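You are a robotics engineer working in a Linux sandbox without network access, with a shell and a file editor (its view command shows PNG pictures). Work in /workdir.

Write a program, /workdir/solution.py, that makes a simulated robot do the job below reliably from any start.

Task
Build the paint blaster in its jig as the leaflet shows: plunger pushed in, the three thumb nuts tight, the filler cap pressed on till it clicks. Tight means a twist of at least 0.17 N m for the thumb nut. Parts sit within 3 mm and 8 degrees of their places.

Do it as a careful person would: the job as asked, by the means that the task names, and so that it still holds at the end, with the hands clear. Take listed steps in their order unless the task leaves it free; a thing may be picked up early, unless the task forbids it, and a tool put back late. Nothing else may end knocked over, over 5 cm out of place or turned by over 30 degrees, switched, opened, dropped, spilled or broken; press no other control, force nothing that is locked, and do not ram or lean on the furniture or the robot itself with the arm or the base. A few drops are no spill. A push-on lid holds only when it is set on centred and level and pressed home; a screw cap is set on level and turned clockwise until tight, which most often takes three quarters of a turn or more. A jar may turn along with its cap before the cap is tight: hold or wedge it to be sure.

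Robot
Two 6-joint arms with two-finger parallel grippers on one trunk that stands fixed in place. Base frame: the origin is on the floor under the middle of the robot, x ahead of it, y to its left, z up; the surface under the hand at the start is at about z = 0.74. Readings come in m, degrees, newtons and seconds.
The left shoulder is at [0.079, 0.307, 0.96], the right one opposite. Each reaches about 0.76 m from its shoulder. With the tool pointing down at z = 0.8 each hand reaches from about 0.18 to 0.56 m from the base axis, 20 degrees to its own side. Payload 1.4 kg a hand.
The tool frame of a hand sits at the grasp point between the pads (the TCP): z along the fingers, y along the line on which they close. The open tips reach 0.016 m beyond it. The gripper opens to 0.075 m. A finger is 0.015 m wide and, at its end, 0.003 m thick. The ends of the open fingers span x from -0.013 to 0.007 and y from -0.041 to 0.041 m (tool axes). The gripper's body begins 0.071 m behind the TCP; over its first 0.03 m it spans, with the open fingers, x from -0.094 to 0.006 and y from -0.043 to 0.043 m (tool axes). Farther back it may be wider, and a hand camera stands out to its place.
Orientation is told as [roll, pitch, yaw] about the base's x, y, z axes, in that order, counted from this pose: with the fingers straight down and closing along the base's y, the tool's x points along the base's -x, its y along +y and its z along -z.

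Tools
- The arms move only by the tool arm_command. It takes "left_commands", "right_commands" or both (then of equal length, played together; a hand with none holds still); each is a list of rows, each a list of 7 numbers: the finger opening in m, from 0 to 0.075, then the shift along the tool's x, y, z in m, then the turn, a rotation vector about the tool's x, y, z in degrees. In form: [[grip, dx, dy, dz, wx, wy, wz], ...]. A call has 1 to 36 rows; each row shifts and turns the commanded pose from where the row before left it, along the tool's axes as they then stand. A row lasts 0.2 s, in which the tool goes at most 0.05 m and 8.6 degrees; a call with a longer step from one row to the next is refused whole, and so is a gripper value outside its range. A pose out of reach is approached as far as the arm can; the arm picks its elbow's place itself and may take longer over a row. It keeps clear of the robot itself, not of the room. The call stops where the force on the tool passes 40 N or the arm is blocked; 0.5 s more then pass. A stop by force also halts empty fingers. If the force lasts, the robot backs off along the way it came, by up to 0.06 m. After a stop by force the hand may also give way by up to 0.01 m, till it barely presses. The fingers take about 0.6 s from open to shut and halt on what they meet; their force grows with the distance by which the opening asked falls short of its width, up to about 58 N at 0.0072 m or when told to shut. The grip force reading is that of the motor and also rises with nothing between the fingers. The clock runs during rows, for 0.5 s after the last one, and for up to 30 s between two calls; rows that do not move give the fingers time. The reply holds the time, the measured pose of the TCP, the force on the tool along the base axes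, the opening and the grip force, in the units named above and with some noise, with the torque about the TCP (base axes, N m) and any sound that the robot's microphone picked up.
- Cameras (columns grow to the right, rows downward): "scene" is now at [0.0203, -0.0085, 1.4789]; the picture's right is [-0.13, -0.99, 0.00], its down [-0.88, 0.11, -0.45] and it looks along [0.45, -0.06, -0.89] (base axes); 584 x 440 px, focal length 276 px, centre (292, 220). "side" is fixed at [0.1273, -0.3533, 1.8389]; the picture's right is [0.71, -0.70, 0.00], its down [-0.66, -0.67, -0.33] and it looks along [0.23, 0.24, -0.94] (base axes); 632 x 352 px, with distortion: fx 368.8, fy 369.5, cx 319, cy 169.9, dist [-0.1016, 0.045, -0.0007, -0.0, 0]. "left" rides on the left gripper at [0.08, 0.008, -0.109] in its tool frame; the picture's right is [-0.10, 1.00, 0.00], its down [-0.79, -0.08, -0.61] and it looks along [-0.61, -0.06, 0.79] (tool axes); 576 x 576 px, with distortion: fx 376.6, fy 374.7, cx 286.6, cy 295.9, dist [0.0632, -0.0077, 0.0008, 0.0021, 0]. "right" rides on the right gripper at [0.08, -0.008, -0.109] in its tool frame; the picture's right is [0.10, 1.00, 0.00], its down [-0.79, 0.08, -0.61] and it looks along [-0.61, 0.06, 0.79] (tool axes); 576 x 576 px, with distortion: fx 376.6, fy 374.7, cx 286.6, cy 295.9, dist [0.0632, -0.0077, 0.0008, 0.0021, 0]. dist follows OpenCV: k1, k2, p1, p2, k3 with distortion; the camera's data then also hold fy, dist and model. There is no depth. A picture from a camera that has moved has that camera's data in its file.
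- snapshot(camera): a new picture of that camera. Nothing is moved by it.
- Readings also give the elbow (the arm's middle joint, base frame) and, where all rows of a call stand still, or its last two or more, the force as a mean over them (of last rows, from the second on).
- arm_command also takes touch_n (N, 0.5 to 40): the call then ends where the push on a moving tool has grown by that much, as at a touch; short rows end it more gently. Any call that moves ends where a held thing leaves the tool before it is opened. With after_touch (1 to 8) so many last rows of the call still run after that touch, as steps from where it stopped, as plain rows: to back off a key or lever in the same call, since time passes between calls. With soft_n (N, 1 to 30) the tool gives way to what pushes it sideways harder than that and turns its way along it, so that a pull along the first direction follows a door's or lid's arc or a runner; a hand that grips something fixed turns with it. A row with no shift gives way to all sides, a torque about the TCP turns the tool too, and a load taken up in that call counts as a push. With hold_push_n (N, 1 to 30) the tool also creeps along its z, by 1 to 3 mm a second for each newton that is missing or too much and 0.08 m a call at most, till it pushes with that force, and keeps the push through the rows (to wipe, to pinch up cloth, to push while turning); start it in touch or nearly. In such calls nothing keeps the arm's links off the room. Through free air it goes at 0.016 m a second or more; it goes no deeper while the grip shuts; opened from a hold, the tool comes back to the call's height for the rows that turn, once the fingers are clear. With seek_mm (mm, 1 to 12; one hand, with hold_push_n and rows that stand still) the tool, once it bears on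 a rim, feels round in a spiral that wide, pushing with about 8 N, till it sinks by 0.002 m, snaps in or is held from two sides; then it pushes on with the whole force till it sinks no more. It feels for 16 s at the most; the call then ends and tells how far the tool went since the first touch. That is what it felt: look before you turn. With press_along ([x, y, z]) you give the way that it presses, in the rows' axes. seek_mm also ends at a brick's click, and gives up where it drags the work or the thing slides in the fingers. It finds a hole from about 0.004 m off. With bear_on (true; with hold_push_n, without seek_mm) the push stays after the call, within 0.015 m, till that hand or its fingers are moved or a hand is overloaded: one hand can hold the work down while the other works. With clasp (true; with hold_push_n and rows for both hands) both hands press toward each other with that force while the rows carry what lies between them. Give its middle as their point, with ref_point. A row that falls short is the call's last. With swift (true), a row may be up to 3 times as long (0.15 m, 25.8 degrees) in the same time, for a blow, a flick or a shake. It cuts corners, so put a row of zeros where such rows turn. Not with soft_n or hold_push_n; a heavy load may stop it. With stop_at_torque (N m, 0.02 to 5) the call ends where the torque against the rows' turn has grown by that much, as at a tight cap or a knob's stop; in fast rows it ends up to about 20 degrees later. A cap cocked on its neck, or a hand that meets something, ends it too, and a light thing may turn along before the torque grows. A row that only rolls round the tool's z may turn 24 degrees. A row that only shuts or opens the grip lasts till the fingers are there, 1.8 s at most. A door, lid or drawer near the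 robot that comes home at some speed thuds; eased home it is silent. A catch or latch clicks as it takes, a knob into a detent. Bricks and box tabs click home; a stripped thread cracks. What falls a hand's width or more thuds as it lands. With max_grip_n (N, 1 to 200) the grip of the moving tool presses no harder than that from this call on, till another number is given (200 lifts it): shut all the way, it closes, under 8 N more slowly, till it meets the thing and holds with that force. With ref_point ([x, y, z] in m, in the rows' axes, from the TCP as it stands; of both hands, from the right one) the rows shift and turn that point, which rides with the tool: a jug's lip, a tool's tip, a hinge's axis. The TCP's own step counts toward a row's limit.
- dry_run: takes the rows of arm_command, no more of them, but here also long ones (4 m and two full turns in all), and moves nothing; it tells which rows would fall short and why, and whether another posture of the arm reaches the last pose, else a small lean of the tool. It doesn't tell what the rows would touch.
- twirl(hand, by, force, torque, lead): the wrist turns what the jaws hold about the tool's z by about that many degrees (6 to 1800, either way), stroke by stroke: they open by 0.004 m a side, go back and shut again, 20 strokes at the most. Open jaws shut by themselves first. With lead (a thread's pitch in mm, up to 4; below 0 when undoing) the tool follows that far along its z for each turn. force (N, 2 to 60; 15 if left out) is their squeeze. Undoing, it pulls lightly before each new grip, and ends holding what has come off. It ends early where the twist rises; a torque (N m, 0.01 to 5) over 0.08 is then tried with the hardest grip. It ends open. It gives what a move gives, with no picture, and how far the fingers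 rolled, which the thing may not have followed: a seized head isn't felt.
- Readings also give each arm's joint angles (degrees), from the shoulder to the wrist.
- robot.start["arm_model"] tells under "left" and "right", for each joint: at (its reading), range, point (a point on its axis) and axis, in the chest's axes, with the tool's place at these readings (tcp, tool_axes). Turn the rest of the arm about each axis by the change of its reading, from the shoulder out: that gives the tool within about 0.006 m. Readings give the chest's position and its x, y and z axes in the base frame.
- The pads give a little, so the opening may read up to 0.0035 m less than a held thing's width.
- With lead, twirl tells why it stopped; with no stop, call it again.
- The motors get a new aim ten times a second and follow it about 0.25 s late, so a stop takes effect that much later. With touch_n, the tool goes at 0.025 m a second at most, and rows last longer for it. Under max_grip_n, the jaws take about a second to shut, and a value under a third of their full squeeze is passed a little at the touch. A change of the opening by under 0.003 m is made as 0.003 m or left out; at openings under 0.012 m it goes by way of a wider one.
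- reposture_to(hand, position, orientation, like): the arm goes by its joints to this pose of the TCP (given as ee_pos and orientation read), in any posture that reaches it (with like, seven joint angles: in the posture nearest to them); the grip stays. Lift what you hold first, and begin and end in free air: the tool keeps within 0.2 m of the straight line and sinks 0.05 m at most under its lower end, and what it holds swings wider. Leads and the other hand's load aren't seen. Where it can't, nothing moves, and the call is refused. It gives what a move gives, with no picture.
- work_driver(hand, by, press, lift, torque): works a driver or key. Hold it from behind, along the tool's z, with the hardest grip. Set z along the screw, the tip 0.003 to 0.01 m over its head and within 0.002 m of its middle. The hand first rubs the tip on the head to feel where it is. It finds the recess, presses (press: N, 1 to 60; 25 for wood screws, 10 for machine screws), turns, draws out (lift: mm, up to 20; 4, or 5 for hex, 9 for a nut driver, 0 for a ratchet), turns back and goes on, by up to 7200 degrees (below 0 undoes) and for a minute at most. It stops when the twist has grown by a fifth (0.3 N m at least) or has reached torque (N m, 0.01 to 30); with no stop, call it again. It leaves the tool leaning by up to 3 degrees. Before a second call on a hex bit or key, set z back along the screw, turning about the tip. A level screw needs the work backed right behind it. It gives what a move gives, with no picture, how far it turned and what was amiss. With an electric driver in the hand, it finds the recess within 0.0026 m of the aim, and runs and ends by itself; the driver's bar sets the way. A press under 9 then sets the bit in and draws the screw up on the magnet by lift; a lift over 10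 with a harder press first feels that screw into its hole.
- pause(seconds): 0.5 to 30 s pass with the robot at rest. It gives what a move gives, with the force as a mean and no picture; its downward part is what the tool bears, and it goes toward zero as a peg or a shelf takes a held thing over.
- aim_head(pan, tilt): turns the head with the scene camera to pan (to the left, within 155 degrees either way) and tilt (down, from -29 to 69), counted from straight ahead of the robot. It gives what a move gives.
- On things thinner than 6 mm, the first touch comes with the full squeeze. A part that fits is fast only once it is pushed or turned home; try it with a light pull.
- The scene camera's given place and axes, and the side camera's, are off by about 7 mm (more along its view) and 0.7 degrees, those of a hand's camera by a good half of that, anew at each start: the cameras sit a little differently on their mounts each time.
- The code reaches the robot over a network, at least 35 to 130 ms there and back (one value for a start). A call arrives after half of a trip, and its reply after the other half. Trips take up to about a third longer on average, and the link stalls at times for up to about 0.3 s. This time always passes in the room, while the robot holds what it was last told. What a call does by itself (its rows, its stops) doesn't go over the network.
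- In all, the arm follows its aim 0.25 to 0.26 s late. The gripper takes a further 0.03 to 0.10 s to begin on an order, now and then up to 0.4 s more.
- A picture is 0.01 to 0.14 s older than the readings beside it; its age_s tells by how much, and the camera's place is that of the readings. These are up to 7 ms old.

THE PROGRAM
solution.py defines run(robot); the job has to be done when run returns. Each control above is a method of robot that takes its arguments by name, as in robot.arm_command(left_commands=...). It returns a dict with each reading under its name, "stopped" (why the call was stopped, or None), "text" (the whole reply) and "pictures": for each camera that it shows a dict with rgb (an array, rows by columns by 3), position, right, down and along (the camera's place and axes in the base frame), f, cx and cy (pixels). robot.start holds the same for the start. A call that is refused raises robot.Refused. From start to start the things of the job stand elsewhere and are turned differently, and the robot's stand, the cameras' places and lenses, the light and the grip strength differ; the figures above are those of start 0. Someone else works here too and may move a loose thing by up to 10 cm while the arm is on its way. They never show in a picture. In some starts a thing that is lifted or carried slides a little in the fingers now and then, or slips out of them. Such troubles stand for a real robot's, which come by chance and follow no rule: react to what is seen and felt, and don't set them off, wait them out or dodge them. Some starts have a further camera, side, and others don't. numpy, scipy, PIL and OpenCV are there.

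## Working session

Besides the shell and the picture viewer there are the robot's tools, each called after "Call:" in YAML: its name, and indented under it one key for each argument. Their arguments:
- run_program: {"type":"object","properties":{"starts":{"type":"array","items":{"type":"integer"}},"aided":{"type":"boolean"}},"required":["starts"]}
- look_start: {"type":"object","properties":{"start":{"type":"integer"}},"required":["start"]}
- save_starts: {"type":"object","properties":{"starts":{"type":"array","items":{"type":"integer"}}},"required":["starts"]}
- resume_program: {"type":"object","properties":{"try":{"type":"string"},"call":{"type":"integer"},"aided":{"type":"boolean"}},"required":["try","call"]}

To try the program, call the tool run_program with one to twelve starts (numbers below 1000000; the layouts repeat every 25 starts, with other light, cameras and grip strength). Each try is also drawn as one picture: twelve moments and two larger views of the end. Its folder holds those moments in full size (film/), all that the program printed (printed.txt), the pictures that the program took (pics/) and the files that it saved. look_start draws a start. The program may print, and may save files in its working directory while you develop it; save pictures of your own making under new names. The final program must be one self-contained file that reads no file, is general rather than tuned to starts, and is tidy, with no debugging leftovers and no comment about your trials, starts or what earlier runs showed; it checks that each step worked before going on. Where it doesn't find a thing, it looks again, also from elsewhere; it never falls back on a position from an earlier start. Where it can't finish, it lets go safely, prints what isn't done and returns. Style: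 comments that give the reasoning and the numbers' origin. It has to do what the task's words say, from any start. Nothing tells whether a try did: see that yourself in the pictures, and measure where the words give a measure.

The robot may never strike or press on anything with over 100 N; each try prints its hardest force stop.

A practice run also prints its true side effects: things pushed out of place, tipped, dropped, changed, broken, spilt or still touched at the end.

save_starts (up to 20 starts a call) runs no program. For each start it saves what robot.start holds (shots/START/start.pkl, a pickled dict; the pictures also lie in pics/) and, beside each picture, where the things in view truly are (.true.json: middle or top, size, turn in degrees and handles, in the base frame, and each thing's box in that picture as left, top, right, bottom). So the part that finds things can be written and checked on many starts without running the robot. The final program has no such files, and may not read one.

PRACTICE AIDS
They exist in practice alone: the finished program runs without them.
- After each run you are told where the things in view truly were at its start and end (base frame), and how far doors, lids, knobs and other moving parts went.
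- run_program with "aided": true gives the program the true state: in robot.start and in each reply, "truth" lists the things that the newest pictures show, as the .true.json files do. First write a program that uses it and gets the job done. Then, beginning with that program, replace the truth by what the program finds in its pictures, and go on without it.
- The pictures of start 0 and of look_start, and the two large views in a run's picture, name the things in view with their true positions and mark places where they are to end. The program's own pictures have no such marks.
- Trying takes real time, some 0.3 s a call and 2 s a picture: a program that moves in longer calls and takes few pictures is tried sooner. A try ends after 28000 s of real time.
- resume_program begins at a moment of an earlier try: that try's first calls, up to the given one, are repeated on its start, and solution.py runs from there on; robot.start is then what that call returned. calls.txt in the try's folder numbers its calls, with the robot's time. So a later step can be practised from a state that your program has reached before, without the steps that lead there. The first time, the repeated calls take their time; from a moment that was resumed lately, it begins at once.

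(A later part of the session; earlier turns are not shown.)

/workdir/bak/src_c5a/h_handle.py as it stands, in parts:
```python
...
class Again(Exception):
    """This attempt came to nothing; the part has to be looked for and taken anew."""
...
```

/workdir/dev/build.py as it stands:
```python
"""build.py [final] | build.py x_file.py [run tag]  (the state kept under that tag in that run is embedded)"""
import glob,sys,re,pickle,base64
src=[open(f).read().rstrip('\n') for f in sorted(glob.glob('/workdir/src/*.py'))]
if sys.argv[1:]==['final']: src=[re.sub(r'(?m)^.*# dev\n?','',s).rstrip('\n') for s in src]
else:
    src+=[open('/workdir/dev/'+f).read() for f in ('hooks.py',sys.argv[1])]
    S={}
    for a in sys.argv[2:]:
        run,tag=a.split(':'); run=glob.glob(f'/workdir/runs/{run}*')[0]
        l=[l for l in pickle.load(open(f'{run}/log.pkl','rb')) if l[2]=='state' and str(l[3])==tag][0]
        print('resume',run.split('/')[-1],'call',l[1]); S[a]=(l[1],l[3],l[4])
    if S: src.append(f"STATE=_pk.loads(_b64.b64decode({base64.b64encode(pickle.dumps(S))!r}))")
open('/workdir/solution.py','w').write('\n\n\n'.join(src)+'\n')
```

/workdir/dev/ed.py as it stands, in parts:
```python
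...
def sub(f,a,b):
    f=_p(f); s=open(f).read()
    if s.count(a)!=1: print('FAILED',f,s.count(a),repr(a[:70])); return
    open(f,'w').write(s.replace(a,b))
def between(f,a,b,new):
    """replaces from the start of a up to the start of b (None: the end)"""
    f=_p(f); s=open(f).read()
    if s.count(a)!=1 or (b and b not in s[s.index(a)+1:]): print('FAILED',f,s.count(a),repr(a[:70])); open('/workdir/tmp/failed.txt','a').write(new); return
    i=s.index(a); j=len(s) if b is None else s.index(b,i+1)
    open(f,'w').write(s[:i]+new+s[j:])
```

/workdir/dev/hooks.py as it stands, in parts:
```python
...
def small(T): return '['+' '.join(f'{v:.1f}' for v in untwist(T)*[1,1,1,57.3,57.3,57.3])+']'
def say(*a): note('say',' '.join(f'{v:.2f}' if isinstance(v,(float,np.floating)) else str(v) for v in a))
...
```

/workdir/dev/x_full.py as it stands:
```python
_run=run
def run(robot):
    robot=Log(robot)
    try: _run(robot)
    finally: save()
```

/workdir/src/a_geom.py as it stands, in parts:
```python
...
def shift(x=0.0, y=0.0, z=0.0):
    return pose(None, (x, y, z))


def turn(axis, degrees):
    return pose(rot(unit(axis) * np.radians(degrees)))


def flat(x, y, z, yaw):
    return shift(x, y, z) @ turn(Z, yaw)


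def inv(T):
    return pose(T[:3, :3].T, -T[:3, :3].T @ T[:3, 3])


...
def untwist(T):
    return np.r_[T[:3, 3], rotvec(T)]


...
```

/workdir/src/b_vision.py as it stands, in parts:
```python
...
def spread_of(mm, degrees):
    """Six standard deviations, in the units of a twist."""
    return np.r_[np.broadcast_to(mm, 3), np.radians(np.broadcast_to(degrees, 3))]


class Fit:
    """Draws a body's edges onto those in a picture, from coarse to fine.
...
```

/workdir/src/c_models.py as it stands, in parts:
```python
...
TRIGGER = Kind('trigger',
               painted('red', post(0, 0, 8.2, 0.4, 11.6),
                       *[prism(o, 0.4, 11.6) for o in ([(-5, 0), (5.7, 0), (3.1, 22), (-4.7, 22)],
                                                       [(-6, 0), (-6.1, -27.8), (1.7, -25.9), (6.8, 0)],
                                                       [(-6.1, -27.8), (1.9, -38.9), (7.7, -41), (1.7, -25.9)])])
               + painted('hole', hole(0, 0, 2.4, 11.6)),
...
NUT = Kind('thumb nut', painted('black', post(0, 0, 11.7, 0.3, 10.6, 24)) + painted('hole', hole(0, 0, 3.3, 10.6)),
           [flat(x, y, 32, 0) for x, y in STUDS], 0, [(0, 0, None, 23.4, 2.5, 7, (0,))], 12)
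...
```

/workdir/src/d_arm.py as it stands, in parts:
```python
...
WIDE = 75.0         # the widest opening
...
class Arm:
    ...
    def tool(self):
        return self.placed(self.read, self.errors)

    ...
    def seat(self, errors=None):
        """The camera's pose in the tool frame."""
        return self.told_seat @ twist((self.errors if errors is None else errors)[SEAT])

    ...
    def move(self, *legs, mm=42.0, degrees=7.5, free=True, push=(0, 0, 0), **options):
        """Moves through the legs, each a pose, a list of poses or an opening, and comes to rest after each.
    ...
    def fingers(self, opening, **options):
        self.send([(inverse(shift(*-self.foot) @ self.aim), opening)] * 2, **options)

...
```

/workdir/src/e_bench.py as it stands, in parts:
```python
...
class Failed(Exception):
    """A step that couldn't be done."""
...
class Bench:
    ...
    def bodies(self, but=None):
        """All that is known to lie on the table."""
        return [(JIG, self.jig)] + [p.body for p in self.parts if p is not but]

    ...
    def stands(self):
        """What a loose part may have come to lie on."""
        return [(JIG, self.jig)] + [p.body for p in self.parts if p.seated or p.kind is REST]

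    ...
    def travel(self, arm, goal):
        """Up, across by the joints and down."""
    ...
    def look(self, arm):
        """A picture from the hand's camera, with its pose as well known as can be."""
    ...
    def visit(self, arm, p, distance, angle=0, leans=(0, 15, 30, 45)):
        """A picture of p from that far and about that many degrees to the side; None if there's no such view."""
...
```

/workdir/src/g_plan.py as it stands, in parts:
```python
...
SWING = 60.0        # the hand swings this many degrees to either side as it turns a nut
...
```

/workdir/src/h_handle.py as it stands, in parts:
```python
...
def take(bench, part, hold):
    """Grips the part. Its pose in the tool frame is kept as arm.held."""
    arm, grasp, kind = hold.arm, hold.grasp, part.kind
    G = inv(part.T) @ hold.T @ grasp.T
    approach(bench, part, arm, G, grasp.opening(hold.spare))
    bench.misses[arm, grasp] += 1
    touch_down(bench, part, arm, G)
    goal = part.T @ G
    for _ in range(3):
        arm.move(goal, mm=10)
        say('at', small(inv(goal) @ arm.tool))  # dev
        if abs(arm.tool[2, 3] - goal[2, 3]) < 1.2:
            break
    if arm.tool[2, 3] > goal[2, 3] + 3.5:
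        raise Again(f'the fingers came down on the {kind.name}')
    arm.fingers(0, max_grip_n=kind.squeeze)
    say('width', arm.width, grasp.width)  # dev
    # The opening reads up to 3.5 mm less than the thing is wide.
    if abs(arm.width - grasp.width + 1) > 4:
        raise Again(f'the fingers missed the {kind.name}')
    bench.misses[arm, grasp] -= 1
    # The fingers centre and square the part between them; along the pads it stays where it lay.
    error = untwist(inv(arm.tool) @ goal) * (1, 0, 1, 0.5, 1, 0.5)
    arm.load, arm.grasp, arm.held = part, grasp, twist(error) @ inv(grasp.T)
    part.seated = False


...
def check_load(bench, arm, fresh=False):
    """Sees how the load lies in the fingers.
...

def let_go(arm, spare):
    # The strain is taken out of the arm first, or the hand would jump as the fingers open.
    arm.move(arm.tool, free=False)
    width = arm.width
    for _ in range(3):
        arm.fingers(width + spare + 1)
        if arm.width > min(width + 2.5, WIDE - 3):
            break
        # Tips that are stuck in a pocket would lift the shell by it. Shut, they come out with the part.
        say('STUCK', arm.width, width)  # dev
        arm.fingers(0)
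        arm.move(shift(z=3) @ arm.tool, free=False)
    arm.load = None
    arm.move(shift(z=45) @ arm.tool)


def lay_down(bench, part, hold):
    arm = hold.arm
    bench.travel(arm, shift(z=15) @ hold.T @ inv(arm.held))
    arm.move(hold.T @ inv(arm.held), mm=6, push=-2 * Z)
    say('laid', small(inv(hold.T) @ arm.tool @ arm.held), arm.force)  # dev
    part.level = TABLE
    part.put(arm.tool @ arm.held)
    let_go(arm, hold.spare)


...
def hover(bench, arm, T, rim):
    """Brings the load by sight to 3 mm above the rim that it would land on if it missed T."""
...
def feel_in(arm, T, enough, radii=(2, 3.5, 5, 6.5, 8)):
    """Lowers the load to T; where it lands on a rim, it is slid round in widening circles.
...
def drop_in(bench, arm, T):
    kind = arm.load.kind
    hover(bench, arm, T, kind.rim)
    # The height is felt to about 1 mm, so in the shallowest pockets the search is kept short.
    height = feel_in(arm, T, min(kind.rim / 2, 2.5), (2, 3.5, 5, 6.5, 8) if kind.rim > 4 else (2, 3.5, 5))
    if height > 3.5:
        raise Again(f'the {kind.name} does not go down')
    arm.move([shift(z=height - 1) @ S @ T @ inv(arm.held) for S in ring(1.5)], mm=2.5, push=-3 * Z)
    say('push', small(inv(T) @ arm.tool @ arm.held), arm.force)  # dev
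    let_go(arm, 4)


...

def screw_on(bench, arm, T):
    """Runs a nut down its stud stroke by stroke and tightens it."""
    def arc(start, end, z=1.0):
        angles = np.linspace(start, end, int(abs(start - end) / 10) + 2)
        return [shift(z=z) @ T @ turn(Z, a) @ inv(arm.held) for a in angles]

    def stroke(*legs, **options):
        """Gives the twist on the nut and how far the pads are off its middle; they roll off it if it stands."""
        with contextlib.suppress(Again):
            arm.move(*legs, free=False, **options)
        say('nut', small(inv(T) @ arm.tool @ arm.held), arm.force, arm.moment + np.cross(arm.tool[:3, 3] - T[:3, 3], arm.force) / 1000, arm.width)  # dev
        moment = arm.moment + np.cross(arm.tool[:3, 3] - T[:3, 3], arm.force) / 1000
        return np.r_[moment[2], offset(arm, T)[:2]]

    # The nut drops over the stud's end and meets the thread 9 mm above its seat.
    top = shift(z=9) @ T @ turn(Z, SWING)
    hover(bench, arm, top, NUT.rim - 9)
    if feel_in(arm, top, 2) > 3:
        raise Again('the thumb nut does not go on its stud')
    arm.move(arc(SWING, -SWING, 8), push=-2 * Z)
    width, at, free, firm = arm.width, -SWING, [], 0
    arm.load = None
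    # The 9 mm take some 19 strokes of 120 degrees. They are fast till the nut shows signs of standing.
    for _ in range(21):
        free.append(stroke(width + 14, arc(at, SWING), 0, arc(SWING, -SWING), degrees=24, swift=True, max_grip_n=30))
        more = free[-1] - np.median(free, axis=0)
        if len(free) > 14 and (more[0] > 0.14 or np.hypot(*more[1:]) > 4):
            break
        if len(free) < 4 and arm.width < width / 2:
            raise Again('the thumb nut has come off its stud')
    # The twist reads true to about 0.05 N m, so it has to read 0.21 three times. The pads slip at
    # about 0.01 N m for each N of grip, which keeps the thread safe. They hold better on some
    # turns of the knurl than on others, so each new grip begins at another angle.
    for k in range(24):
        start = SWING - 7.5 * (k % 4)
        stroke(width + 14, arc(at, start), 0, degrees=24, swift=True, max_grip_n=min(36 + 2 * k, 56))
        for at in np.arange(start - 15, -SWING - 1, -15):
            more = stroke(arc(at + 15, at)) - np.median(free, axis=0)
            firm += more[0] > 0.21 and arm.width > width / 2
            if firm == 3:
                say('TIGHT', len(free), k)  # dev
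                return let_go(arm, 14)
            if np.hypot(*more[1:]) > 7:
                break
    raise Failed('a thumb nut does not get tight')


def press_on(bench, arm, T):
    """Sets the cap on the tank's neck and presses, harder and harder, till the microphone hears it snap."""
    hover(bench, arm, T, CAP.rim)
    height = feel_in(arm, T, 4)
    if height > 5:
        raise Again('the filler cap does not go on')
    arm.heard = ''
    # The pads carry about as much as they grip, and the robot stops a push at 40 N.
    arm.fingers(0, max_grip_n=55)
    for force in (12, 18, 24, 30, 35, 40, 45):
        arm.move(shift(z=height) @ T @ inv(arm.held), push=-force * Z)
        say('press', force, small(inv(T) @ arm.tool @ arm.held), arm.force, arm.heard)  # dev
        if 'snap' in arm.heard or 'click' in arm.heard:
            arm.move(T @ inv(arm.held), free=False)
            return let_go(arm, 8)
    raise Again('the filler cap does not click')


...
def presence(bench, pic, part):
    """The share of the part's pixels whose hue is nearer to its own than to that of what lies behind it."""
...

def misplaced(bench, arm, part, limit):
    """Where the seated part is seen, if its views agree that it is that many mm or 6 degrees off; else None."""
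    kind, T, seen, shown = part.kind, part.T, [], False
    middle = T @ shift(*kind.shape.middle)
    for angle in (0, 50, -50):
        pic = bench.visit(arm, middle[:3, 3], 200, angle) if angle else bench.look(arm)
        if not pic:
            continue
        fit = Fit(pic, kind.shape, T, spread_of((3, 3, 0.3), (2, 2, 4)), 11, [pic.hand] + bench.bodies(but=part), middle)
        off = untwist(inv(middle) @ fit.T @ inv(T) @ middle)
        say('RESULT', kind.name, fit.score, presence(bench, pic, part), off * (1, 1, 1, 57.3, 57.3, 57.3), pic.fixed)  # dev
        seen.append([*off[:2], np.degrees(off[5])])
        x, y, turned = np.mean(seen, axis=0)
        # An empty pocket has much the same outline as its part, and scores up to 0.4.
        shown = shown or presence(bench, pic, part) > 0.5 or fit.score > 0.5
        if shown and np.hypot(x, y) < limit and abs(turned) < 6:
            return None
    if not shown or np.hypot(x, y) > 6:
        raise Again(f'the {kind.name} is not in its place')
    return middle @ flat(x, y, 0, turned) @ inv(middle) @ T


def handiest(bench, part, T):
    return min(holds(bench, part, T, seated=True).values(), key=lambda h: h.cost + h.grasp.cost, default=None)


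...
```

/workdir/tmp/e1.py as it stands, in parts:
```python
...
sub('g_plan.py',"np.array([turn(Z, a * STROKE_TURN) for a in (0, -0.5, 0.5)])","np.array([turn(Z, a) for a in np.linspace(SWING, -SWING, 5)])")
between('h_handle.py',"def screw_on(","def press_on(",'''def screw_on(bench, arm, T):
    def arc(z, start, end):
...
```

```bash
cd /workdir/dev; cat ed.py; ./R <<'E'
from ed import *
f='h_handle.py'
sub(f,"""        if abs(arm.tool[2, 3] - goal[2, 3]) < 1.2:
            break
""","""        if abs(arm.tool[2, 3] - goal[2, 3]) < 1.2 and abs((inv(goal) @ arm.tool)[0, 3]) < 2.5:
            break
""")
between(f,"def let_go(arm, spare):","def lay_down(",'''def let_go(arm, spare):
    # The strain is taken out of the arm first, or the hand would jump as the fingers open.
    start, width = arm.tool, arm.width
    arm.move(start, free=False)
    for rise in (3, 5, 7, 10, 14):
        arm.fingers(width + spare + 1)
        if arm.width > min(width + 2.5, WIDE - 3):
            break
        # Tips that are stuck in a pocket would lift the shell by it. Shut, they come out with the part.
        say('STUCK', arm.width, width)  # dev
        arm.fingers(0)
        arm.move(shift(z=rise) @ start, free=False)
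    arm.load, arm.opening = None, min(width + spare + 1, WIDE)
    arm.move(shift(z=45) @ arm.tool)


''')
sub(f,"""    bench.travel(arm, shift(z=15) @ hold.T @ inv(arm.held))
    arm.move(hold.T @ inv(arm.held), mm=6, push=-2 * Z)
""","""    bench.travel(arm, shift(z=20) @ hold.T @ inv(arm.held))
    check_load(bench, arm)
    arm.move(hold.T @ inv(arm.held), mm=6, push=-2 * Z)
""")
sub(f,"""        raise Again(f'the {kind.name} does not go down')
""","""        raise Again(f'the {kind.name} does not go down')
    # The trigger is free to swing on its pin, 3 degrees toward its spring and 12 away; it is left on the safe side.
    T = T @ turn(Z, 2 * (kind is TRIGGER))
""")
between(f,"def screw_on(bench, arm, T):","def press_on(",'''def screw_on(bench, arm, T):
    """Runs a nut down its stud stroke by stroke and tightens it."""
    def arc(start, end, aside=Z):
        angles = np.linspace(start, end, int(abs(start - end) / 10) + 2)
        return [T @ turn(Z, a) @ shift(*aside) @ inv(arm.held) for a in angles]

    def stroke(*legs, **options):
        """Gives the twist on the nut and where the pads' middle is from it; they roll off it if it stands."""
        with contextlib.suppress(Again):
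            arm.move(*legs, free=False, **options)
        moment = arm.moment + np.cross(arm.tool[:3, 3] - T[:3, 3], arm.force) / 1000
        say('nut', small(inv(T) @ arm.tool @ arm.held), arm.force, moment, arm.width, lead)  # dev
        return moment[2], -(inv(arm.tool @ arm.held) @ T)[:3, 3]

    def regrip(start, end, *more, force):
        """The open hand swings back and shuts again. It aims beside the nut by as much as it used to lag."""
        nonlocal lead
        torque, off = stroke(width + 14, arc(start, end, Z + lead), 0, *more, degrees=24, swift=True, max_grip_n=force)
        if abs(off[0]) < 10:
            lead = np.clip(lead - np.clip(0.5 * (off - Z), -1.5, 1.5), (-5, 0, -3), (5, 0, 1))
        return torque, off[0]

    # The nut drops over the stud's end and meets the thread 9 mm above its seat.
    top = shift(z=9) @ T @ turn(Z, SWING)
    hover(bench, arm, top, NUT.rim - 9)
    if feel_in(arm, top, 2) > 3:
        raise Again('the thumb nut does not go on its stud')
    arm.move(arc(SWING, -SWING, 8 * Z), push=-2 * Z)
    # However the nut was held so far, from now on it belongs in the middle of the pads.
    arm.load, arm.held = None, inv(arm.grasp.T)
    width, at, lead, free, firm = arm.width, -SWING, np.zeros(3), [], 0
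    # The 9 mm take some 19 strokes of 120 degrees. They are fast till the nut shows signs of standing.
    for _ in range(21):
        torque, off = regrip(at, SWING, arc(SWING, -SWING), force=30)
        free.append(torque)
        if len(free) > 14 and (torque - np.median(free) > 0.14 or abs(off) > 5):
            break
        if len(free) < 4 and arm.width < width / 2:
            raise Again('the thumb nut has come off its stud')
    # The twist reads true to about 0.05 N m, so it has to read 0.21 three times. The pads slip at
    # about 0.01 N m for each N of grip, which keeps the thread safe. They hold better on some
    # turns of the knurl than on others, so each new grip begins at another angle.
    for k in range(30):
        at, before = SWING - 7.5 * (k % 4), at
        if abs(regrip(before, at, force=min(36 + 2 * k, 56))[1]) > 4:
            continue
        for at in np.arange(at - 15, -SWING - 1, -15):
            torque, off = stroke(arc(at + 15, at))
            firm += torque - np.median(free) > 0.21 and arm.width > width / 2
            if firm == 3:
                say('TIGHT', len(free), k)  # dev
                return let_go(arm, 14)
            if abs(off[0]) > 6:
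                break
    raise Failed('a thumb nut does not get tight')


''')
sub(f,"""        arm.move(shift(z=height) @ T @ inv(arm.held), push=-force * Z)
""","""        # The robot may cut a hard push short; what counts is the sound.
        with contextlib.suppress(Again):
            arm.move(shift(z=height) @ T @ inv(arm.held), push=-force * Z)
""")
between(f,"def misplaced(","def handiest(",'''def misplaced(bench, arm, part, limit):
    """Where the seated part is seen, if its views agree that it is that many mm or 6 degrees off; else None."""
    kind, T, seen = part.kind, part.T, []
    middle = T @ shift(*kind.shape.middle)
    for angle in (0, 50, -50):
        pic = bench.visit(arm, middle[:3, 3], 200, angle) if angle else bench.look(arm)
        if not pic:
            continue
        fit = Fit(pic, kind.shape, T, spread_of((3, 3, 0.3), (2, 2, 4)), 11, [pic.hand] + bench.bodies(but=part), middle)
        off = untwist(inv(middle) @ fit.T @ inv(T) @ middle)
        say('RESULT', kind.name, fit.score, presence(bench, pic, part), off * (1, 1, 1, 57.3, 57.3, 57.3), pic.fixed)  # dev
        # An empty pocket has much the same outline as its part, and scores up to 0.4.
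        if seen or presence(bench, pic, part) > 0.5 or fit.score > 0.5:
            seen.append([*off[:2], np.degrees(off[5])])
            x, y, turned = np.mean(seen, axis=0)
            if np.hypot(x, y) < limit and abs(turned) < 6:
                return None
    if not seen or np.hypot(x, y) > 6:
        raise Again(f'the {kind.name} is not in its place')
    return middle @ flat(x, y, 0, turned) @ inv(middle) @ T


''')
E
for r in ../runs/02[67]*; do ./P $(basename $r) 0 9999 'RESULT' | sed "s/^/${r: -3} /" ; done | awk '{n=$4; s=($4=="air"||$4=="valve"||$4=="pump")?1:0; print $1,$2,n,$(5+s),$(6+s)}' | awk '$4<0.3 || $5<0.55' | column -c 200
```

```text
def _p(f): return '/workdir/'+(f if '/' in f else 'src/'+f)+('' if f.endswith('.py') else '.py')
def sub(f,a,b):
    f=_p(f); s=open(f).read()
    if s.count(a)!=1: print('FAILED',f,s.count(a),repr(a[:70])); return
    open(f,'w').write(s.replace(a,b))
def between(f,a,b,new):
    """replaces from the start of a up to the start of b (None: the end)"""
    f=_p(f); s=open(f).read()
    if s.count(a)!=1 or (b and b not in s[s.index(a)+1:]): print('FAILED',f,s.count(a),repr(a[:70])); open('/workdir/tmp/failed.txt','a').write(new); return
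    i=s.index(a); j=len(s) if b is None else s.index(b,i+1)
    open(f,'w').write(s[:i]+new+s[j:])bash: column: command not found
```

```bash
cd /workdir/dev; for r in ../runs/02[67]*; do ./P $(basename $r) 0 9999 'RESULT' | sed "s/^/${r: -3} /" ; done | awk '{n=$4; s=($4=="air"||$4=="valve"||$4=="pump")?1:0; print $1,$2,n,$(5+s),$(6+s)}' > ../tmp/res.txt; wc -l ../tmp/res.txt; awk '$3!="plunger" && ($4<0.3 || $5<0.6)' ../tmp/res.txt | paste - - - - ; ./R <<'E'
from ed import *
sub('h_handle.py',"if seen or presence(bench, pic, part) > 0.5 or","if presence(bench, pic, part) > 0.5 or")
E
cat ../src/a_geom.py | sed -n 1,143p
```

```text
142 ../tmp/res.txt
119 309 barrel 0.16 0.45			
import collections
import contextlib
import functools
import itertools

import cv2
import numpy as np
from scipy.spatial.transform import Rotation

# ---------------------------------------------------------------------------------------------
# Geometry. All lengths are in mm and all poses are 4 x 4 matrices; only Arm talks in metres.
# ---------------------------------------------------------------------------------------------
X, Y, Z = np.eye(3)


def unit(v):
    v = np.asarray(v, float)
    return v / np.maximum(np.linalg.norm(v, axis=-1, keepdims=True), 1e-12)


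def rot(v):
    """Rotation matrix of a rotation vector in radians."""
    return cv2.Rodrigues(np.array(v, float))[0]


def rotvec(R):
    return Rotation.from_matrix(R[:3, :3]).as_rotvec()


def pose(R=None, p=(0, 0, 0)):
    T = np.eye(4)
    T[:3, 3] = p
    if R is not None:
        T[:3, :3] = R
    return T


def shift(x=0.0, y=0.0, z=0.0):
    return pose(None, (x, y, z))


def turn(axis, degrees):
    return pose(rot(unit(axis) * np.radians(degrees)))


def flat(x, y, z, yaw):
    return shift(x, y, z) @ turn(Z, yaw)


def inv(T):
    return pose(T[:3, :3].T, -T[:3, :3].T @ T[:3, 3])


def apply(T, P):
    return np.asarray(P, float) @ T[:3, :3].T + T[:3, 3]


def twist(v):
    """The pose of a small motion: a shift in mm, then a rotation vector in radians."""
    return pose(rot(v[3:]), v[:3])


def untwist(T):
    return np.r_[T[:3, 3], rotvec(T)]


def yaw_of(T):
    return np.degrees(np.arctan2(T[1, 0], T[0, 0]))


def tilt_of(T):
    return np.degrees(np.arccos(np.clip(T[2, 2], -1, 1)))


def wrap(degrees, period=360.0):
    return (degrees + period / 2) % period - period / 2


def gap(A, B):
    """Distance in mm and angle in degrees between two poses."""
    d = untwist(inv(A) @ B)
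    return np.linalg.norm(d[:3]), np.degrees(np.linalg.norm(d[3:]))


def square_up(R):
    u, _, vt = np.linalg.svd(np.array(R, float))
    return u @ vt


# A solid is convex and given as a stack of rings of points: an array (rings, corners, 3).
def prism(outline, z0, z1):
    o = np.array(outline, float)
    return np.array([np.c_[o, np.full(len(o), z)] for z in (z0, z1)])


def box(x0, x1, y0, y1, z0, z1):
    return prism([(x0, y0), (x1, y0), (x1, y1), (x0, y1)], z0, z1)


def lathe(x, y, profile, n=16, phase=0.0):
    """Round solid about a vertical axis; the profile lists (radius, height)."""
    a = (np.arange(n) + phase) * 2 * np.pi / n
    return np.array([np.c_[x + r * np.cos(a), y + r * np.sin(a), np.full(n, z)] for r, z in profile])


def post(x, y, r, z0, z1, n=16):
    return lathe(x, y, [(r, z0), (r, z1)], n)


def along_x(solid):
    """Lay a solid down, so that its z becomes x (and its x, y become y, z)."""
    return solid[..., [2, 0, 1]]


def inset(outline, d):
    o = np.array(outline, float)
    t = unit(np.roll(o, -1, 0) - o)
    n = np.c_[-t[:, 1], t[:, 0]]
    m = np.roll(n, 1, 0)
    return o + d * (n + m) / (1 + (n * m).sum(1))[:, None]


def walls(outline, thick, z0, z1, notches=()):
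    """Walls inside an anticlockwise outline. A notch is (side, axis, from, to, sill height)."""
    o, i = np.array(outline, float), inset(outline, thick)
    out = []
    for k in range(len(o)):
        k1 = (k + 1) % len(o)
        a, b = o[k], i[k]
        for _, axis, c0, c1, sill in [n for n in notches if n[0] == k]:
            for c, top in ((c0, z1), (c1, sill)):
                a1, b1 = a.copy(), b.copy()
                a1[axis] = b1[axis] = c
                out.append(prism([a, a1, b1, b], z0, top))
                a, b = a1, b1
        out.append(prism([a, o[k1], i[k1], b], z0, z1))
    return out


def pocket(x, y, dx, dy, z0, z1, thick, yaw=0.0):
    """Low walls round an opening of dx by dy with its middle at x, y."""
    a, b = dx / 2 + thick, dy / 2 + thick
    return [apply(flat(x, y, 0, yaw), s) for s in walls([(-a, -b), (a, -b), (a, b), (-a, b)], thick, z0, z1)]
```

```bash
cd /workdir/dev; ./R <<'E'
from ed import *
f='h_handle.py'
sub(f,"""    arm.move(arc(SWING, -SWING, 8 * Z), push=-2 * Z)
    # However the nut was held so far, from now on it belongs in the middle of the pads.
    arm.load, arm.held = None, inv(arm.grasp.T)
    width, at, lead, free, firm = arm.width, -SWING, np.zeros(3), [], 0
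""","""    width, at, lead, free, firm = arm.width, -SWING, np.zeros(3), [], 0
    stroke(arc(SWING, at, 8 * Z), push=-2 * Z)
    # However the nut was held so far, from now on it belongs in the middle of the pads.
    arm.load, arm.held = None, inv(arm.grasp.T)
""")
E
python build.py x_full.py; python -c "import ast;ast.parse(open('/workdir/solution.py').read())"
```

```text
(no output)
```

Call:
run_program:
  starts: [130,131,132,133,134,135,137,138,144]
  aided: true

```text
start 130: the program ran to its end; ended at 1365 s after 562 calls; force stops 0; side effects: none; picture: runs/028_start130/film.png
truly, at the start (base frame, m): pump cylinder middle [0.579, -0.361, 0.754], turned 77.0 degrees; blaster plunger middle [0.568, 0.166, 0.749], turned -71.0 degrees; valve block middle [0.469, -0.323, 0.753], turned 69.0 degrees; blaster barrel middle [0.458, -0.242, 0.748], turned 70.0 degrees; nozzle middle [0.239, -0.146, 0.749], turned 146.0 degrees; blaster trigger middle [0.23, -0.002, 0.746], turned -145.0 degrees; air chamber middle [0.546, -0.24, 0.753], turned 56.0 degrees; blaster tank middle [0.396, 0.394, 0.761], turned 63.0 degrees; blaster cover middle [0.234, 0.306, 0.754], turned -101.0 degrees; filler cap middle [0.539, -0.189, 0.746], turned 105.0 degrees; thumb nut middle [0.358, -0.24, 0.745], turned -55.0 degrees; thumb nut middle [0.564, -0.079, 0.745], turned -6.0 degrees; thumb nut middle [0.449, -0.429, 0.745], turned -16.0 degrees; studded blaster shell middle [0.375, 0.017, 0.771], turned -90.0 degrees; plunger rest middle [0.5, 0.365, 0.745], turned -90.0 degrees
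truly, at the end (base frame, m): pump cylinder middle [0.401, -0.032, 0.765], turned -90.0 degrees; blaster plunger middle [0.401, -0.078, 0.765], turned -90.0 degrees; valve block middle [0.415, 0.029, 0.763], turned -90.0 degrees; blaster barrel middle [0.432, -0.026, 0.765], turned 89.0 degrees; nozzle middle [0.432, -0.093, 0.765], turned -90.0 degrees; blaster trigger middle [0.385, 0.064, 0.765], turned -96.0 degrees; air chamber middle [0.35, 0.104, 0.764], turned 77.0 degrees; blaster tank middle [0.474, 0.02, 0.769], turned -91.0 degrees; blaster cover middle [0.376, 0.017, 0.779], turned -90.0 degrees; filler cap middle [0.479, 0.005, 0.788], turned 165.0 degrees; thumb nut middle [0.435, 0.104, 0.788], turned 3.0 degrees; thumb nut middle [0.315, 0.112, 0.788], turned 94.0 degrees; thumb nut middle [0.414, -0.085, 0.788], turned 1.0 degrees; plunger rest middle [0.5, 0.365, 0.745], turned -90.0 degrees
air chamber: the air chamber is not where it was; trying again
The blaster is built.
calls 562 cpu 100 MB 218

start 131: the program ran to its end; ended at 1349 s after 550 calls; force stops 0; side effects: none; picture: runs/028_start131/film.png
truly, at the start (base frame, m): pump cylinder middle [0.36, -0.304, 0.754], turned 79.0 degrees; blaster plunger middle [0.609, 0.397, 0.752], turned 171.0 degrees; valve block middle [0.589, -0.379, 0.753], turned -53.0 degrees; blaster barrel middle [0.522, -0.232, 0.748], turned 148.0 degrees; nozzle middle [0.281, -0.154, 0.749], turned -129.0 degrees; blaster trigger middle [0.407, -0.521, 0.746], turned 179.0 degrees; trigger spring middle [0.648, 0.256, 0.746], turned -152.0 degrees; air chamber middle [0.628, -0.458, 0.753], turned -145.0 degrees; blaster tank middle [0.561, 0.181, 0.761], turned -134.0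 degrees; blaster cover middle [0.382, 0.27, 0.754], turned 98.0 degrees; filler cap middle [0.476, -0.314, 0.746], turned -7.0 degrees; thumb nut middle [0.288, -0.03, 0.745], turned -51.0 degrees; thumb nut middle [0.363, -0.415, 0.745], turned 72.0 degrees; thumb nut middle [0.474, -0.42, 0.745], turned -170.0 degrees; studded blaster shell middle [0.425, -0.034, 0.771], turned -90.0 degrees
truly, at the end (base frame, m): pump cylinder middle [0.451, -0.082, 0.765], turned -90.0 degrees; blaster plunger middle [0.451, -0.129, 0.765], turned -90.0 degrees; valve block middle [0.465, -0.022, 0.763], turned -91.0 degrees; blaster barrel middle [0.482, -0.078, 0.765], turned -90.0 degrees; nozzle middle [0.481, -0.144, 0.765], turned -90.0 degrees; blaster trigger middle [0.435, 0.012, 0.765], turned -91.0 degrees; trigger spring middle [0.461, 0.031, 0.765], turned -91.0 degrees; air chamber middle [0.4, 0.053, 0.764], turned -103.0 degrees; blaster tank middle [0.524, -0.031, 0.769], turned -90.0 degrees; blaster cover middle [0.426, -0.034, 0.779], turned -90.0 degrees; filler cap middle [0.529, -0.046, 0.788], turned 57.0 degrees; thumb nut middle [0.485, 0.052, 0.788], turned 100.0 degrees; thumb nut middle [0.365, 0.061, 0.788], turned 116.0 degrees; thumb nut middle [0.463, -0.137, 0.788], turned -127.0 degrees; plunger rest middle [0.546, 0.369, 0.745], turned -107.0 degrees
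barrel: the barrel does not go down; trying again
barrel: the barrel is not where it was; trying again
The blaster is built.
calls 550 cpu 108 MB 220

start 132: the program ran to its end; ended at 1441 s after 582 calls; force stops 0; side effects: none; picture: runs/028_start132/film.png
truly, at the start (base frame, m): pump cylinder middle [0.51, -0.282, 0.754], turned -36.0 degrees; blaster plunger middle [0.737, 0.169, 0.749], turned 164.0 degrees; valve block middle [0.658, -0.425, 0.753], turned 126.0 degrees; blaster barrel middle [0.397, -0.409, 0.748], turned 130.0 degrees; nozzle middle [0.348, -0.26, 0.749], turned 49.0 degrees; blaster trigger middle [0.289, -0.26, 0.746], turned 153.0 degrees; trigger spring middle [0.33, 0.128, 0.746], turned 18.0 degrees; air chamber middle [0.613, -0.287, 0.753], turned 136.0 degrees; blaster tank middle [0.567, 0.185, 0.761], turned -148.0 degrees; blaster cover middle [0.372, 0.295, 0.754], turned -119.0 degrees; filler cap middle [0.288, -0.443, 0.746], turned -28.0 degrees; thumb nut middle [0.43, -0.486, 0.745], turned 98.0 degrees; thumb nut middle [0.624, -0.223, 0.745], turned -68.0 degrees; thumb nut middle [0.376, -0.489, 0.745], turned -19.0 degrees; studded blaster shell middle [0.425, -0.034, 0.771], turned -90.0 degrees
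truly, at the end (base frame, m): pump cylinder middle [0.451, -0.082, 0.765], turned -91.0 degrees; blaster plunger middle [0.45, -0.129, 0.765], turned -91.0 degrees; valve block middle [0.465, -0.021, 0.763], turned -90.0 degrees; blaster barrel middle [0.482, -0.077, 0.765], turned -90.0 degrees; nozzle middle [0.481, -0.144, 0.765], turned -90.0 degrees; blaster trigger middle [0.435, 0.013, 0.765], turned -93.0 degrees; trigger spring middle [0.461, 0.032, 0.765], turned 89.0 degrees; air chamber middle [0.4, 0.054, 0.764], turned 77.0 degrees; blaster tank middle [0.524, -0.031, 0.769], turned -91.0 degrees; blaster cover middle [0.426, -0.033, 0.779], turned -90.0 degrees; filler cap middle [0.529, -0.046, 0.788], turned 5.0 degrees; thumb nut middle [0.463, -0.136, 0.788], turned 132.0 degrees; thumb nut middle [0.485, 0.053, 0.788], turned -37.0 degrees; thumb nut middle [0.365, 0.062, 0.788], turned 8.0 degrees; plunger rest middle [0.55, 0.315, 0.745], turned -90.0 degrees
The blaster is built.
calls 582 cpu 109 MB 231

start 133: the program ran to its end; ended at 1580 s after 654 calls; force stops 0; side effects: none; picture: runs/028_start133/film.png
truly, at the start (base frame, m): pump cylinder middle [0.735, -0.3, 0.754], turned -73.0 degrees; blaster plunger middle [0.566, 0.425, 0.749], turned 154.0 degrees; valve block middle [0.501, -0.399, 0.753], turned -152.0 degrees; blaster barrel middle [0.342, -0.208, 0.748], turned -172.0 degrees; nozzle middle [0.479, -0.223, 0.749], turned 173.0 degrees; blaster trigger middle [0.563, -0.244, 0.746], turned -175.0 degrees; trigger spring middle [0.666, 0.248, 0.751], turned -139.0 degrees; air chamber middle [0.624, -0.25, 0.753], turned -73.0 degrees; blaster tank middle [0.615, 0.095, 0.761],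 turned 123.0 degrees; blaster cover middle [0.384, 0.333, 0.754], turned -69.0 degrees; filler cap middle [0.315, -0.309, 0.746], turned 73.0 degrees; thumb nut middle [0.266, -0.072, 0.745], turned -61.0 degrees; thumb nut middle [0.462, -0.275, 0.745], turned -22.0 degrees; thumb nut middle [0.476, -0.173, 0.745], turned 77.0 degrees; studded blaster shell middle [0.425, 0.016, 0.771], turned -90.0 degrees
truly, at the end (base frame, m): pump cylinder middle [0.451, -0.032, 0.765], turned -90.0 degrees; blaster plunger middle [0.45, -0.078, 0.765], turned -91.0 degrees; valve block middle [0.465, 0.029, 0.763], turned -90.0 degrees; blaster barrel middle [0.482, -0.027, 0.765], turned -91.0 degrees; nozzle middle [0.481, -0.094, 0.765], turned -90.0 degrees; blaster trigger middle [0.435, 0.063, 0.765], turned -92.0 degrees; air chamber middle [0.4, 0.104, 0.764], turned -103.0 degrees; blaster tank middle [0.524, 0.02, 0.769], turned -91.0 degrees; blaster cover middle [0.425, 0.018, 0.779], turned -90.0 degrees; filler cap middle [0.528, 0.005, 0.788], turned 101.0 degrees; thumb nut middle [0.484, 0.103, 0.788], turned 43.0 degrees; thumb nut middle [0.365, 0.112, 0.788], turned 74.0 degrees; thumb nut middle [0.463, -0.086, 0.788], turned 51.0 degrees
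pump cylinder: the pump cylinder is not where it was; trying again
The blaster is built.
calls 654 cpu 152 MB 244

start 134: the program ran to its end; ended at 1461 s after 623 calls; force stops 0; side effects: none; picture: runs/028_start134/film.png
truly, at the start (base frame, m): pump cylinder middle [0.567, -0.517, 0.754], turned 18.0 degrees; blaster plunger middle [0.666, 0.267, 0.749], turned -127.0 degrees; valve block middle [0.523, -0.317, 0.753], turned -99.0 degrees; blaster barrel middle [0.298, -0.338, 0.748], turned 33.0 degrees; nozzle middle [0.442, -0.317, 0.749], turned 102.0 degrees; blaster trigger middle [0.233, -0.219, 0.746], turned -56.0 degrees; trigger spring middle [0.418, 0.254, 0.746], turned -45.0 degrees; air chamber middle [0.404, -0.473, 0.753], turned 144.0 degrees; blaster tank middle [0.493, 0.123, 0.761], turned -96.0 degrees; blaster cover middle [0.284, 0.207, 0.754], turned -95.0 degrees; filler cap middle [0.225, -0.358, 0.746], turned -1.0 degrees; thumb nut middle [0.287, -0.419, 0.745], turned 32.0 degrees; thumb nut middle [0.231, -0.458, 0.745], turned 64.0 degrees; thumb nut middle [0.353, -0.562, 0.745], turned -178.0 degrees; studded blaster shell middle [0.375, -0.084, 0.771], turned -90.0 degrees; plunger rest middle [0.5, 0.265, 0.745], turned -90.0 degrees
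truly, at the end (base frame, m): pump cylinder middle [0.401, -0.132, 0.765], turned -91.0 degrees; blaster plunger middle [0.4, -0.176, 0.765], turned -90.0 degrees; valve block middle [0.415, -0.072, 0.763], turned -91.0 degrees; blaster barrel middle [0.432, -0.128, 0.765], turned 89.0 degrees; nozzle middle [0.431, -0.194, 0.765], turned -90.0 degrees; blaster trigger middle [0.385, -0.038, 0.765], turned -92.0 degrees; air chamber middle [0.35, 0.003, 0.764], turned 77.0 degrees; blaster tank middle [0.474, -0.081, 0.769], turned -91.0 degrees; blaster cover middle [0.375, -0.083, 0.779], turned -90.0 degrees; filler cap middle [0.478, -0.096, 0.788], turned -76.0 degrees; thumb nut middle [0.435, 0.002, 0.788], turned 38.0 degrees; thumb nut middle [0.315, 0.011, 0.788], turned 90.0 degrees; thumb nut middle [0.413, -0.187, 0.788], turned -157.0 degrees; plunger rest middle [0.5, 0.265, 0.745], turned -90.0 degrees
pump cylinder: the pump cylinder is not where it was; trying again
The blaster is built.
calls 623 cpu 120 MB 234

start 135: the program ran to its end; ended at 901 s after 450 calls; force stops 0; side effects: squirt tank on the floor; picture: runs/028_start135/film.png
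truly, at the start (base frame, m): pump cylinder middle [0.359, -0.241, 0.754], turned 5.0 degrees; blaster plunger middle [0.63, 0.322, 0.749], turned -54.0 degrees; valve block middle [0.479, -0.32, 0.753], turned 117.0 degrees; blaster barrel middle [0.265, -0.21, 0.748], turned -44.0 degrees; nozzle middle [0.268, -0.311, 0.749], turned -77.0 degrees; blaster trigger middle [0.477, -0.151, 0.746], turned 85.0 degrees; trigger spring middle [0.525, 0.269, 0.746], turned -58.0 degrees; air chamber middle [0.597, -0.088, 0.753], turned -178.0 degrees; blaster tank middle [0.243, 0.176, 0.761], turned -101.0 degrees; blaster cover middle [0.278, 0.37, 0.754], turned -88.0 degrees; filler cap middle [0.56, -0.193, 0.746], turned -83.0 degrees; thumb nut middle [0.571, 0.038, 0.745], turned 138.0 degrees; thumb nut middle [0.222, -0.018, 0.745], turned 160.0 degrees; thumb nut middle [0.282, -0.402, 0.745], turned 129.0 degrees; studded blaster shell middle [0.375, 0.067, 0.771], turned -90.0 degrees; plunger rest middle [0.5, 0.415, 0.745], turned -90.0 degrees
truly, at the end (base frame, m): pump cylinder middle [0.4, 0.018, 0.765], turned -90.0 degrees; blaster plunger middle [0.4, -0.027, 0.765], turned -90.0 degrees; valve block middle [0.415, 0.078, 0.763], turned -89.0 degrees; blaster barrel middle [0.431, 0.023, 0.765], turned -90.0 degrees; nozzle middle [0.432, -0.044, 0.765], turned -90.0 degrees; blaster trigger middle [0.384, 0.111, 0.765], turned -88.0 degrees; air chamber middle [0.348, 0.153, 0.764], turned -103.0 degrees; blaster tank middle [-0.273, 0.817, 0.018], turned -161.0 degrees; blaster cover middle [0.278, 0.37, 0.754], turned -88.0 degrees; filler cap middle [0.56, -0.193, 0.746], turned -83.0 degrees; thumb nut middle [0.571, 0.038, 0.745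], turned 138.0 degrees; thumb nut middle [0.222, -0.018, 0.745], turned 160.0 degrees; thumb nut middle [0.282, -0.402, 0.745], turned 129.0 degrees; plunger rest middle [0.5, 0.415, 0.745], turned -90.0 degrees
plunger: the plunger is beyond this grasp; trying again
barrel: the barrel is not where it was; trying again
tank: stopped in row 5 (left hand): the held thing left the tool; the commanded pose is now the measured one; trying again
Stopped: the tank is nowhere to be seen
Not fitted: tank, cover, thumb nut, thumb nut, thumb nut, filler cap
calls 450 cpu 110 MB 219

start 137: the program ran to its end; ended at 1599 s after 724 calls; force stops 0; side effects: none; picture: runs/028_start137/film.png
truly, at the start (base frame, m): pump cylinder middle [0.59, -0.137, 0.754], turned 137.0 degrees; blaster plunger middle [0.697, 0.38, 0.749], turned 102.0 degrees; valve block middle [0.432, -0.244, 0.753], turned -37.0 degrees; blaster barrel middle [0.382, -0.339, 0.748], turned 74.0 degrees; nozzle middle [0.328, -0.083, 0.749], turned -64.0 degrees; blaster trigger middle [0.672, 0.131, 0.746], turned -5.0 degrees; trigger spring middle [0.696, 0.229, 0.746], turned 146.0 degrees; air chamber middle [0.556, -0.279, 0.753], turned -109.0 degrees; blaster tank middle [0.576, 0.314, 0.761], turned -90.0 degrees; blaster cover middle [0.43, 0.443, 0.754], turned -78.0 degrees; filler cap middle [0.691, -0.012, 0.746], turned -106.0 degrees; thumb nut middle [0.525, -0.206, 0.745], turned -139.0 degrees; thumb nut middle [0.39, -0.151, 0.745], turned -82.0 degrees; thumb nut middle [0.491, -0.135, 0.745], turned 110.0 degrees; studded blaster shell middle [0.475, 0.116, 0.771], turned -90.0 degrees
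truly, at the end (base frame, m): pump cylinder middle [0.5, 0.069, 0.765], turned -90.0 degrees; blaster plunger middle [0.5, 0.022, 0.765], turned -91.0 degrees; valve block middle [0.515, 0.129, 0.763], turned -90.0 degrees; blaster barrel middle [0.531, 0.074, 0.765], turned -91.0 degrees; nozzle middle [0.531, 0.007, 0.765], turned -91.0 degrees; blaster trigger middle [0.485, 0.163, 0.765], turned -91.0 degrees; air chamber middle [0.45, 0.204, 0.764], turned -103.0 degrees; blaster tank middle [0.573, 0.119, 0.769], turned -92.0 degrees; blaster cover middle [0.475, 0.117, 0.779], turned -91.0 degrees; filler cap middle [0.578, 0.104, 0.788], turned -106.0 degrees; thumb nut middle [0.414, 0.212, 0.788], turned -28.0 degrees; thumb nut middle [0.534, 0.203, 0.788], turned -9.0 degrees; thumb nut middle [0.513, 0.015, 0.788], turned 90.0 degrees
The blaster is built.
calls 724 cpu 125 MB 235

start 138: the program ran to its end; ended at 416 s after 185 calls; force stops 0; side effects: none; picture: runs/028_start138/film.png
truly, at the start (base frame, m): pump cylinder middle [0.403, -0.362, 0.754], turned 110.0 degrees; blaster plunger middle [0.561, 0.262, 0.749], turned -85.0 degrees; valve block middle [0.578, -0.181, 0.753], turned 136.0 degrees; blaster barrel middle [0.226, -0.29, 0.748], turned -133.0 degrees; nozzle middle [0.485, -0.207, 0.749], turned -100.0 degrees; blaster trigger middle [0.294, -0.26, 0.746], turned 180.0 degrees; trigger spring middle [0.442, 0.249, 0.746], turned -97.0 degrees; air chamber middle [0.253, -0.021, 0.753], turned -119.0 degrees; blaster tank middle [0.571, 0.131, 0.761], turned 155.0 degrees; blaster cover middle [0.288, 0.412, 0.754], turned -115.0 degrees; filler cap middle [0.386, -0.159, 0.746], turned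 -28.0 degrees; thumb nut middle [0.571, 0.027, 0.745], turned -149.0 degrees; thumb nut middle [0.398, -0.239, 0.745], turned -64.0 degrees; thumb nut middle [0.267, -0.158, 0.745], turned -144.0 degrees; studded blaster shell middle [0.375, 0.066, 0.771], turned -90.0 degrees; plunger rest middle [0.5, 0.415, 0.745], turned -90.0 degrees
truly, at the end (base frame, m): pump cylinder middle [0.402, 0.018, 0.765], turned -90.0 degrees; blaster plunger middle [0.401, -0.028, 0.765], turned -91.0 degrees; valve block middle [0.415, 0.078, 0.764], turned -90.0 degrees; blaster barrel middle [0.226, -0.29, 0.748], turned -133.0 degrees; nozzle middle [0.432, -0.044, 0.765], turned -90.0 degrees; blaster trigger middle [0.294, -0.26, 0.746], turned 180.0 degrees; trigger spring middle [0.442, 0.249, 0.746], turned -97.0 degrees; air chamber middle [0.349, 0.153, 0.764], turned -103.0 degrees; blaster tank middle [0.571, 0.131, 0.761], turned 155.0 degrees; blaster cover middle [0.288, 0.412, 0.754], turned -115.0 degrees; filler cap middle [0.386, -0.159, 0.746], turned -28.0 degrees; thumb nut middle [0.571, 0.027, 0.745], turned -149.0 degrees; thumb nut middle [0.398, -0.239, 0.745], turned -64.0 degrees; thumb nut middle [0.267, -0.158, 0.745], turned -144.0 degrees; plunger rest middle [0.5, 0.415, 0.745], turned -90.0 degrees
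Stopped: the barrel is out of reach
Not fitted: barrel, spring, trigger, tank, cover, thumb nut, thumb nut, thumb nut, filler cap
calls 185 cpu 102 MB 211

start 144: the program did not end by itself; ended at 350 s after 170 calls; force stops 0; side effects: squirt plunger is still touched; picture: runs/028_start144/film.png
truly, at the start (base frame, m): pump cylinder middle [0.591, -0.107, 0.754], turned -37.0 degrees; blaster plunger middle [0.719, 0.419, 0.749], turned -38.0 degrees; valve block middle [0.363, -0.201, 0.753], turned -129.0 degrees; blaster barrel middle [0.298, -0.28, 0.748], turned -162.0 degrees; nozzle middle [0.485, -0.269, 0.749], turned -85.0 degrees; blaster trigger middle [0.291, 0.059, 0.746], turned -27.0 degrees; trigger spring middle [0.515, 0.306, 0.746], turned 68.0 degrees; air chamber middle [0.582, 0.09, 0.753], turned 19.0 degrees; blaster tank middle [0.369, 0.327, 0.761], turned -105.0 degrees; blaster cover middle [0.407, 0.559, 0.754], turned 89.0 degrees; filler cap middle [0.399, -0.139, 0.746], turned -171.0 degrees; thumb nut middle [0.315, -0.071, 0.745], turned -133.0 degrees; thumb nut middle [0.588, -0.343, 0.745], turned 104.0 degrees; thumb nut middle [0.445, -0.184, 0.745], turned -175.0 degrees; studded blaster shell middle [0.425, 0.117, 0.771], turned -90.0 degrees; plunger rest middle [0.55, 0.465, 0.745], turned -90.0 degrees
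truly, at the end (base frame, m): pump cylinder middle [0.452, 0.071, 0.769], turned -91.0 degrees; blaster plunger middle [0.48, -0.122, 0.758], turned -60.0 degrees; valve block middle [0.465, 0.13, 0.764], turned -90.0 degrees; blaster barrel middle [0.298, -0.28, 0.748], turned -162.0 degrees; nozzle middle [0.485, -0.269, 0.749], turned -85.0 degrees; blaster trigger middle [0.291, 0.059, 0.746], turned -27.0 degrees; trigger spring middle [0.515, 0.306, 0.746], turned 68.0 degrees; air chamber middle [0.399, 0.204, 0.764], turned -103.0 degrees; blaster tank middle [0.369, 0.327, 0.761], turned -105.0 degrees; blaster cover middle [0.407, 0.559, 0.754], turned 89.0 degrees; filler cap middle [0.399, -0.139, 0.746], turned -171.0 degrees; thumb nut middle [0.315, -0.071, 0.745], turned -133.0 degrees; thumb nut middle [0.588, -0.343, 0.745], turned 104.0 degrees; thumb nut middle [0.445, -0.184, 0.745], turned -175.0 degrees; studded blaster shell middle [0.425, 0.117, 0.771], turned -90.0 degrees; blaster leaflet middle [0.778, 0.116, 0.873], turned -86.0 degrees
```

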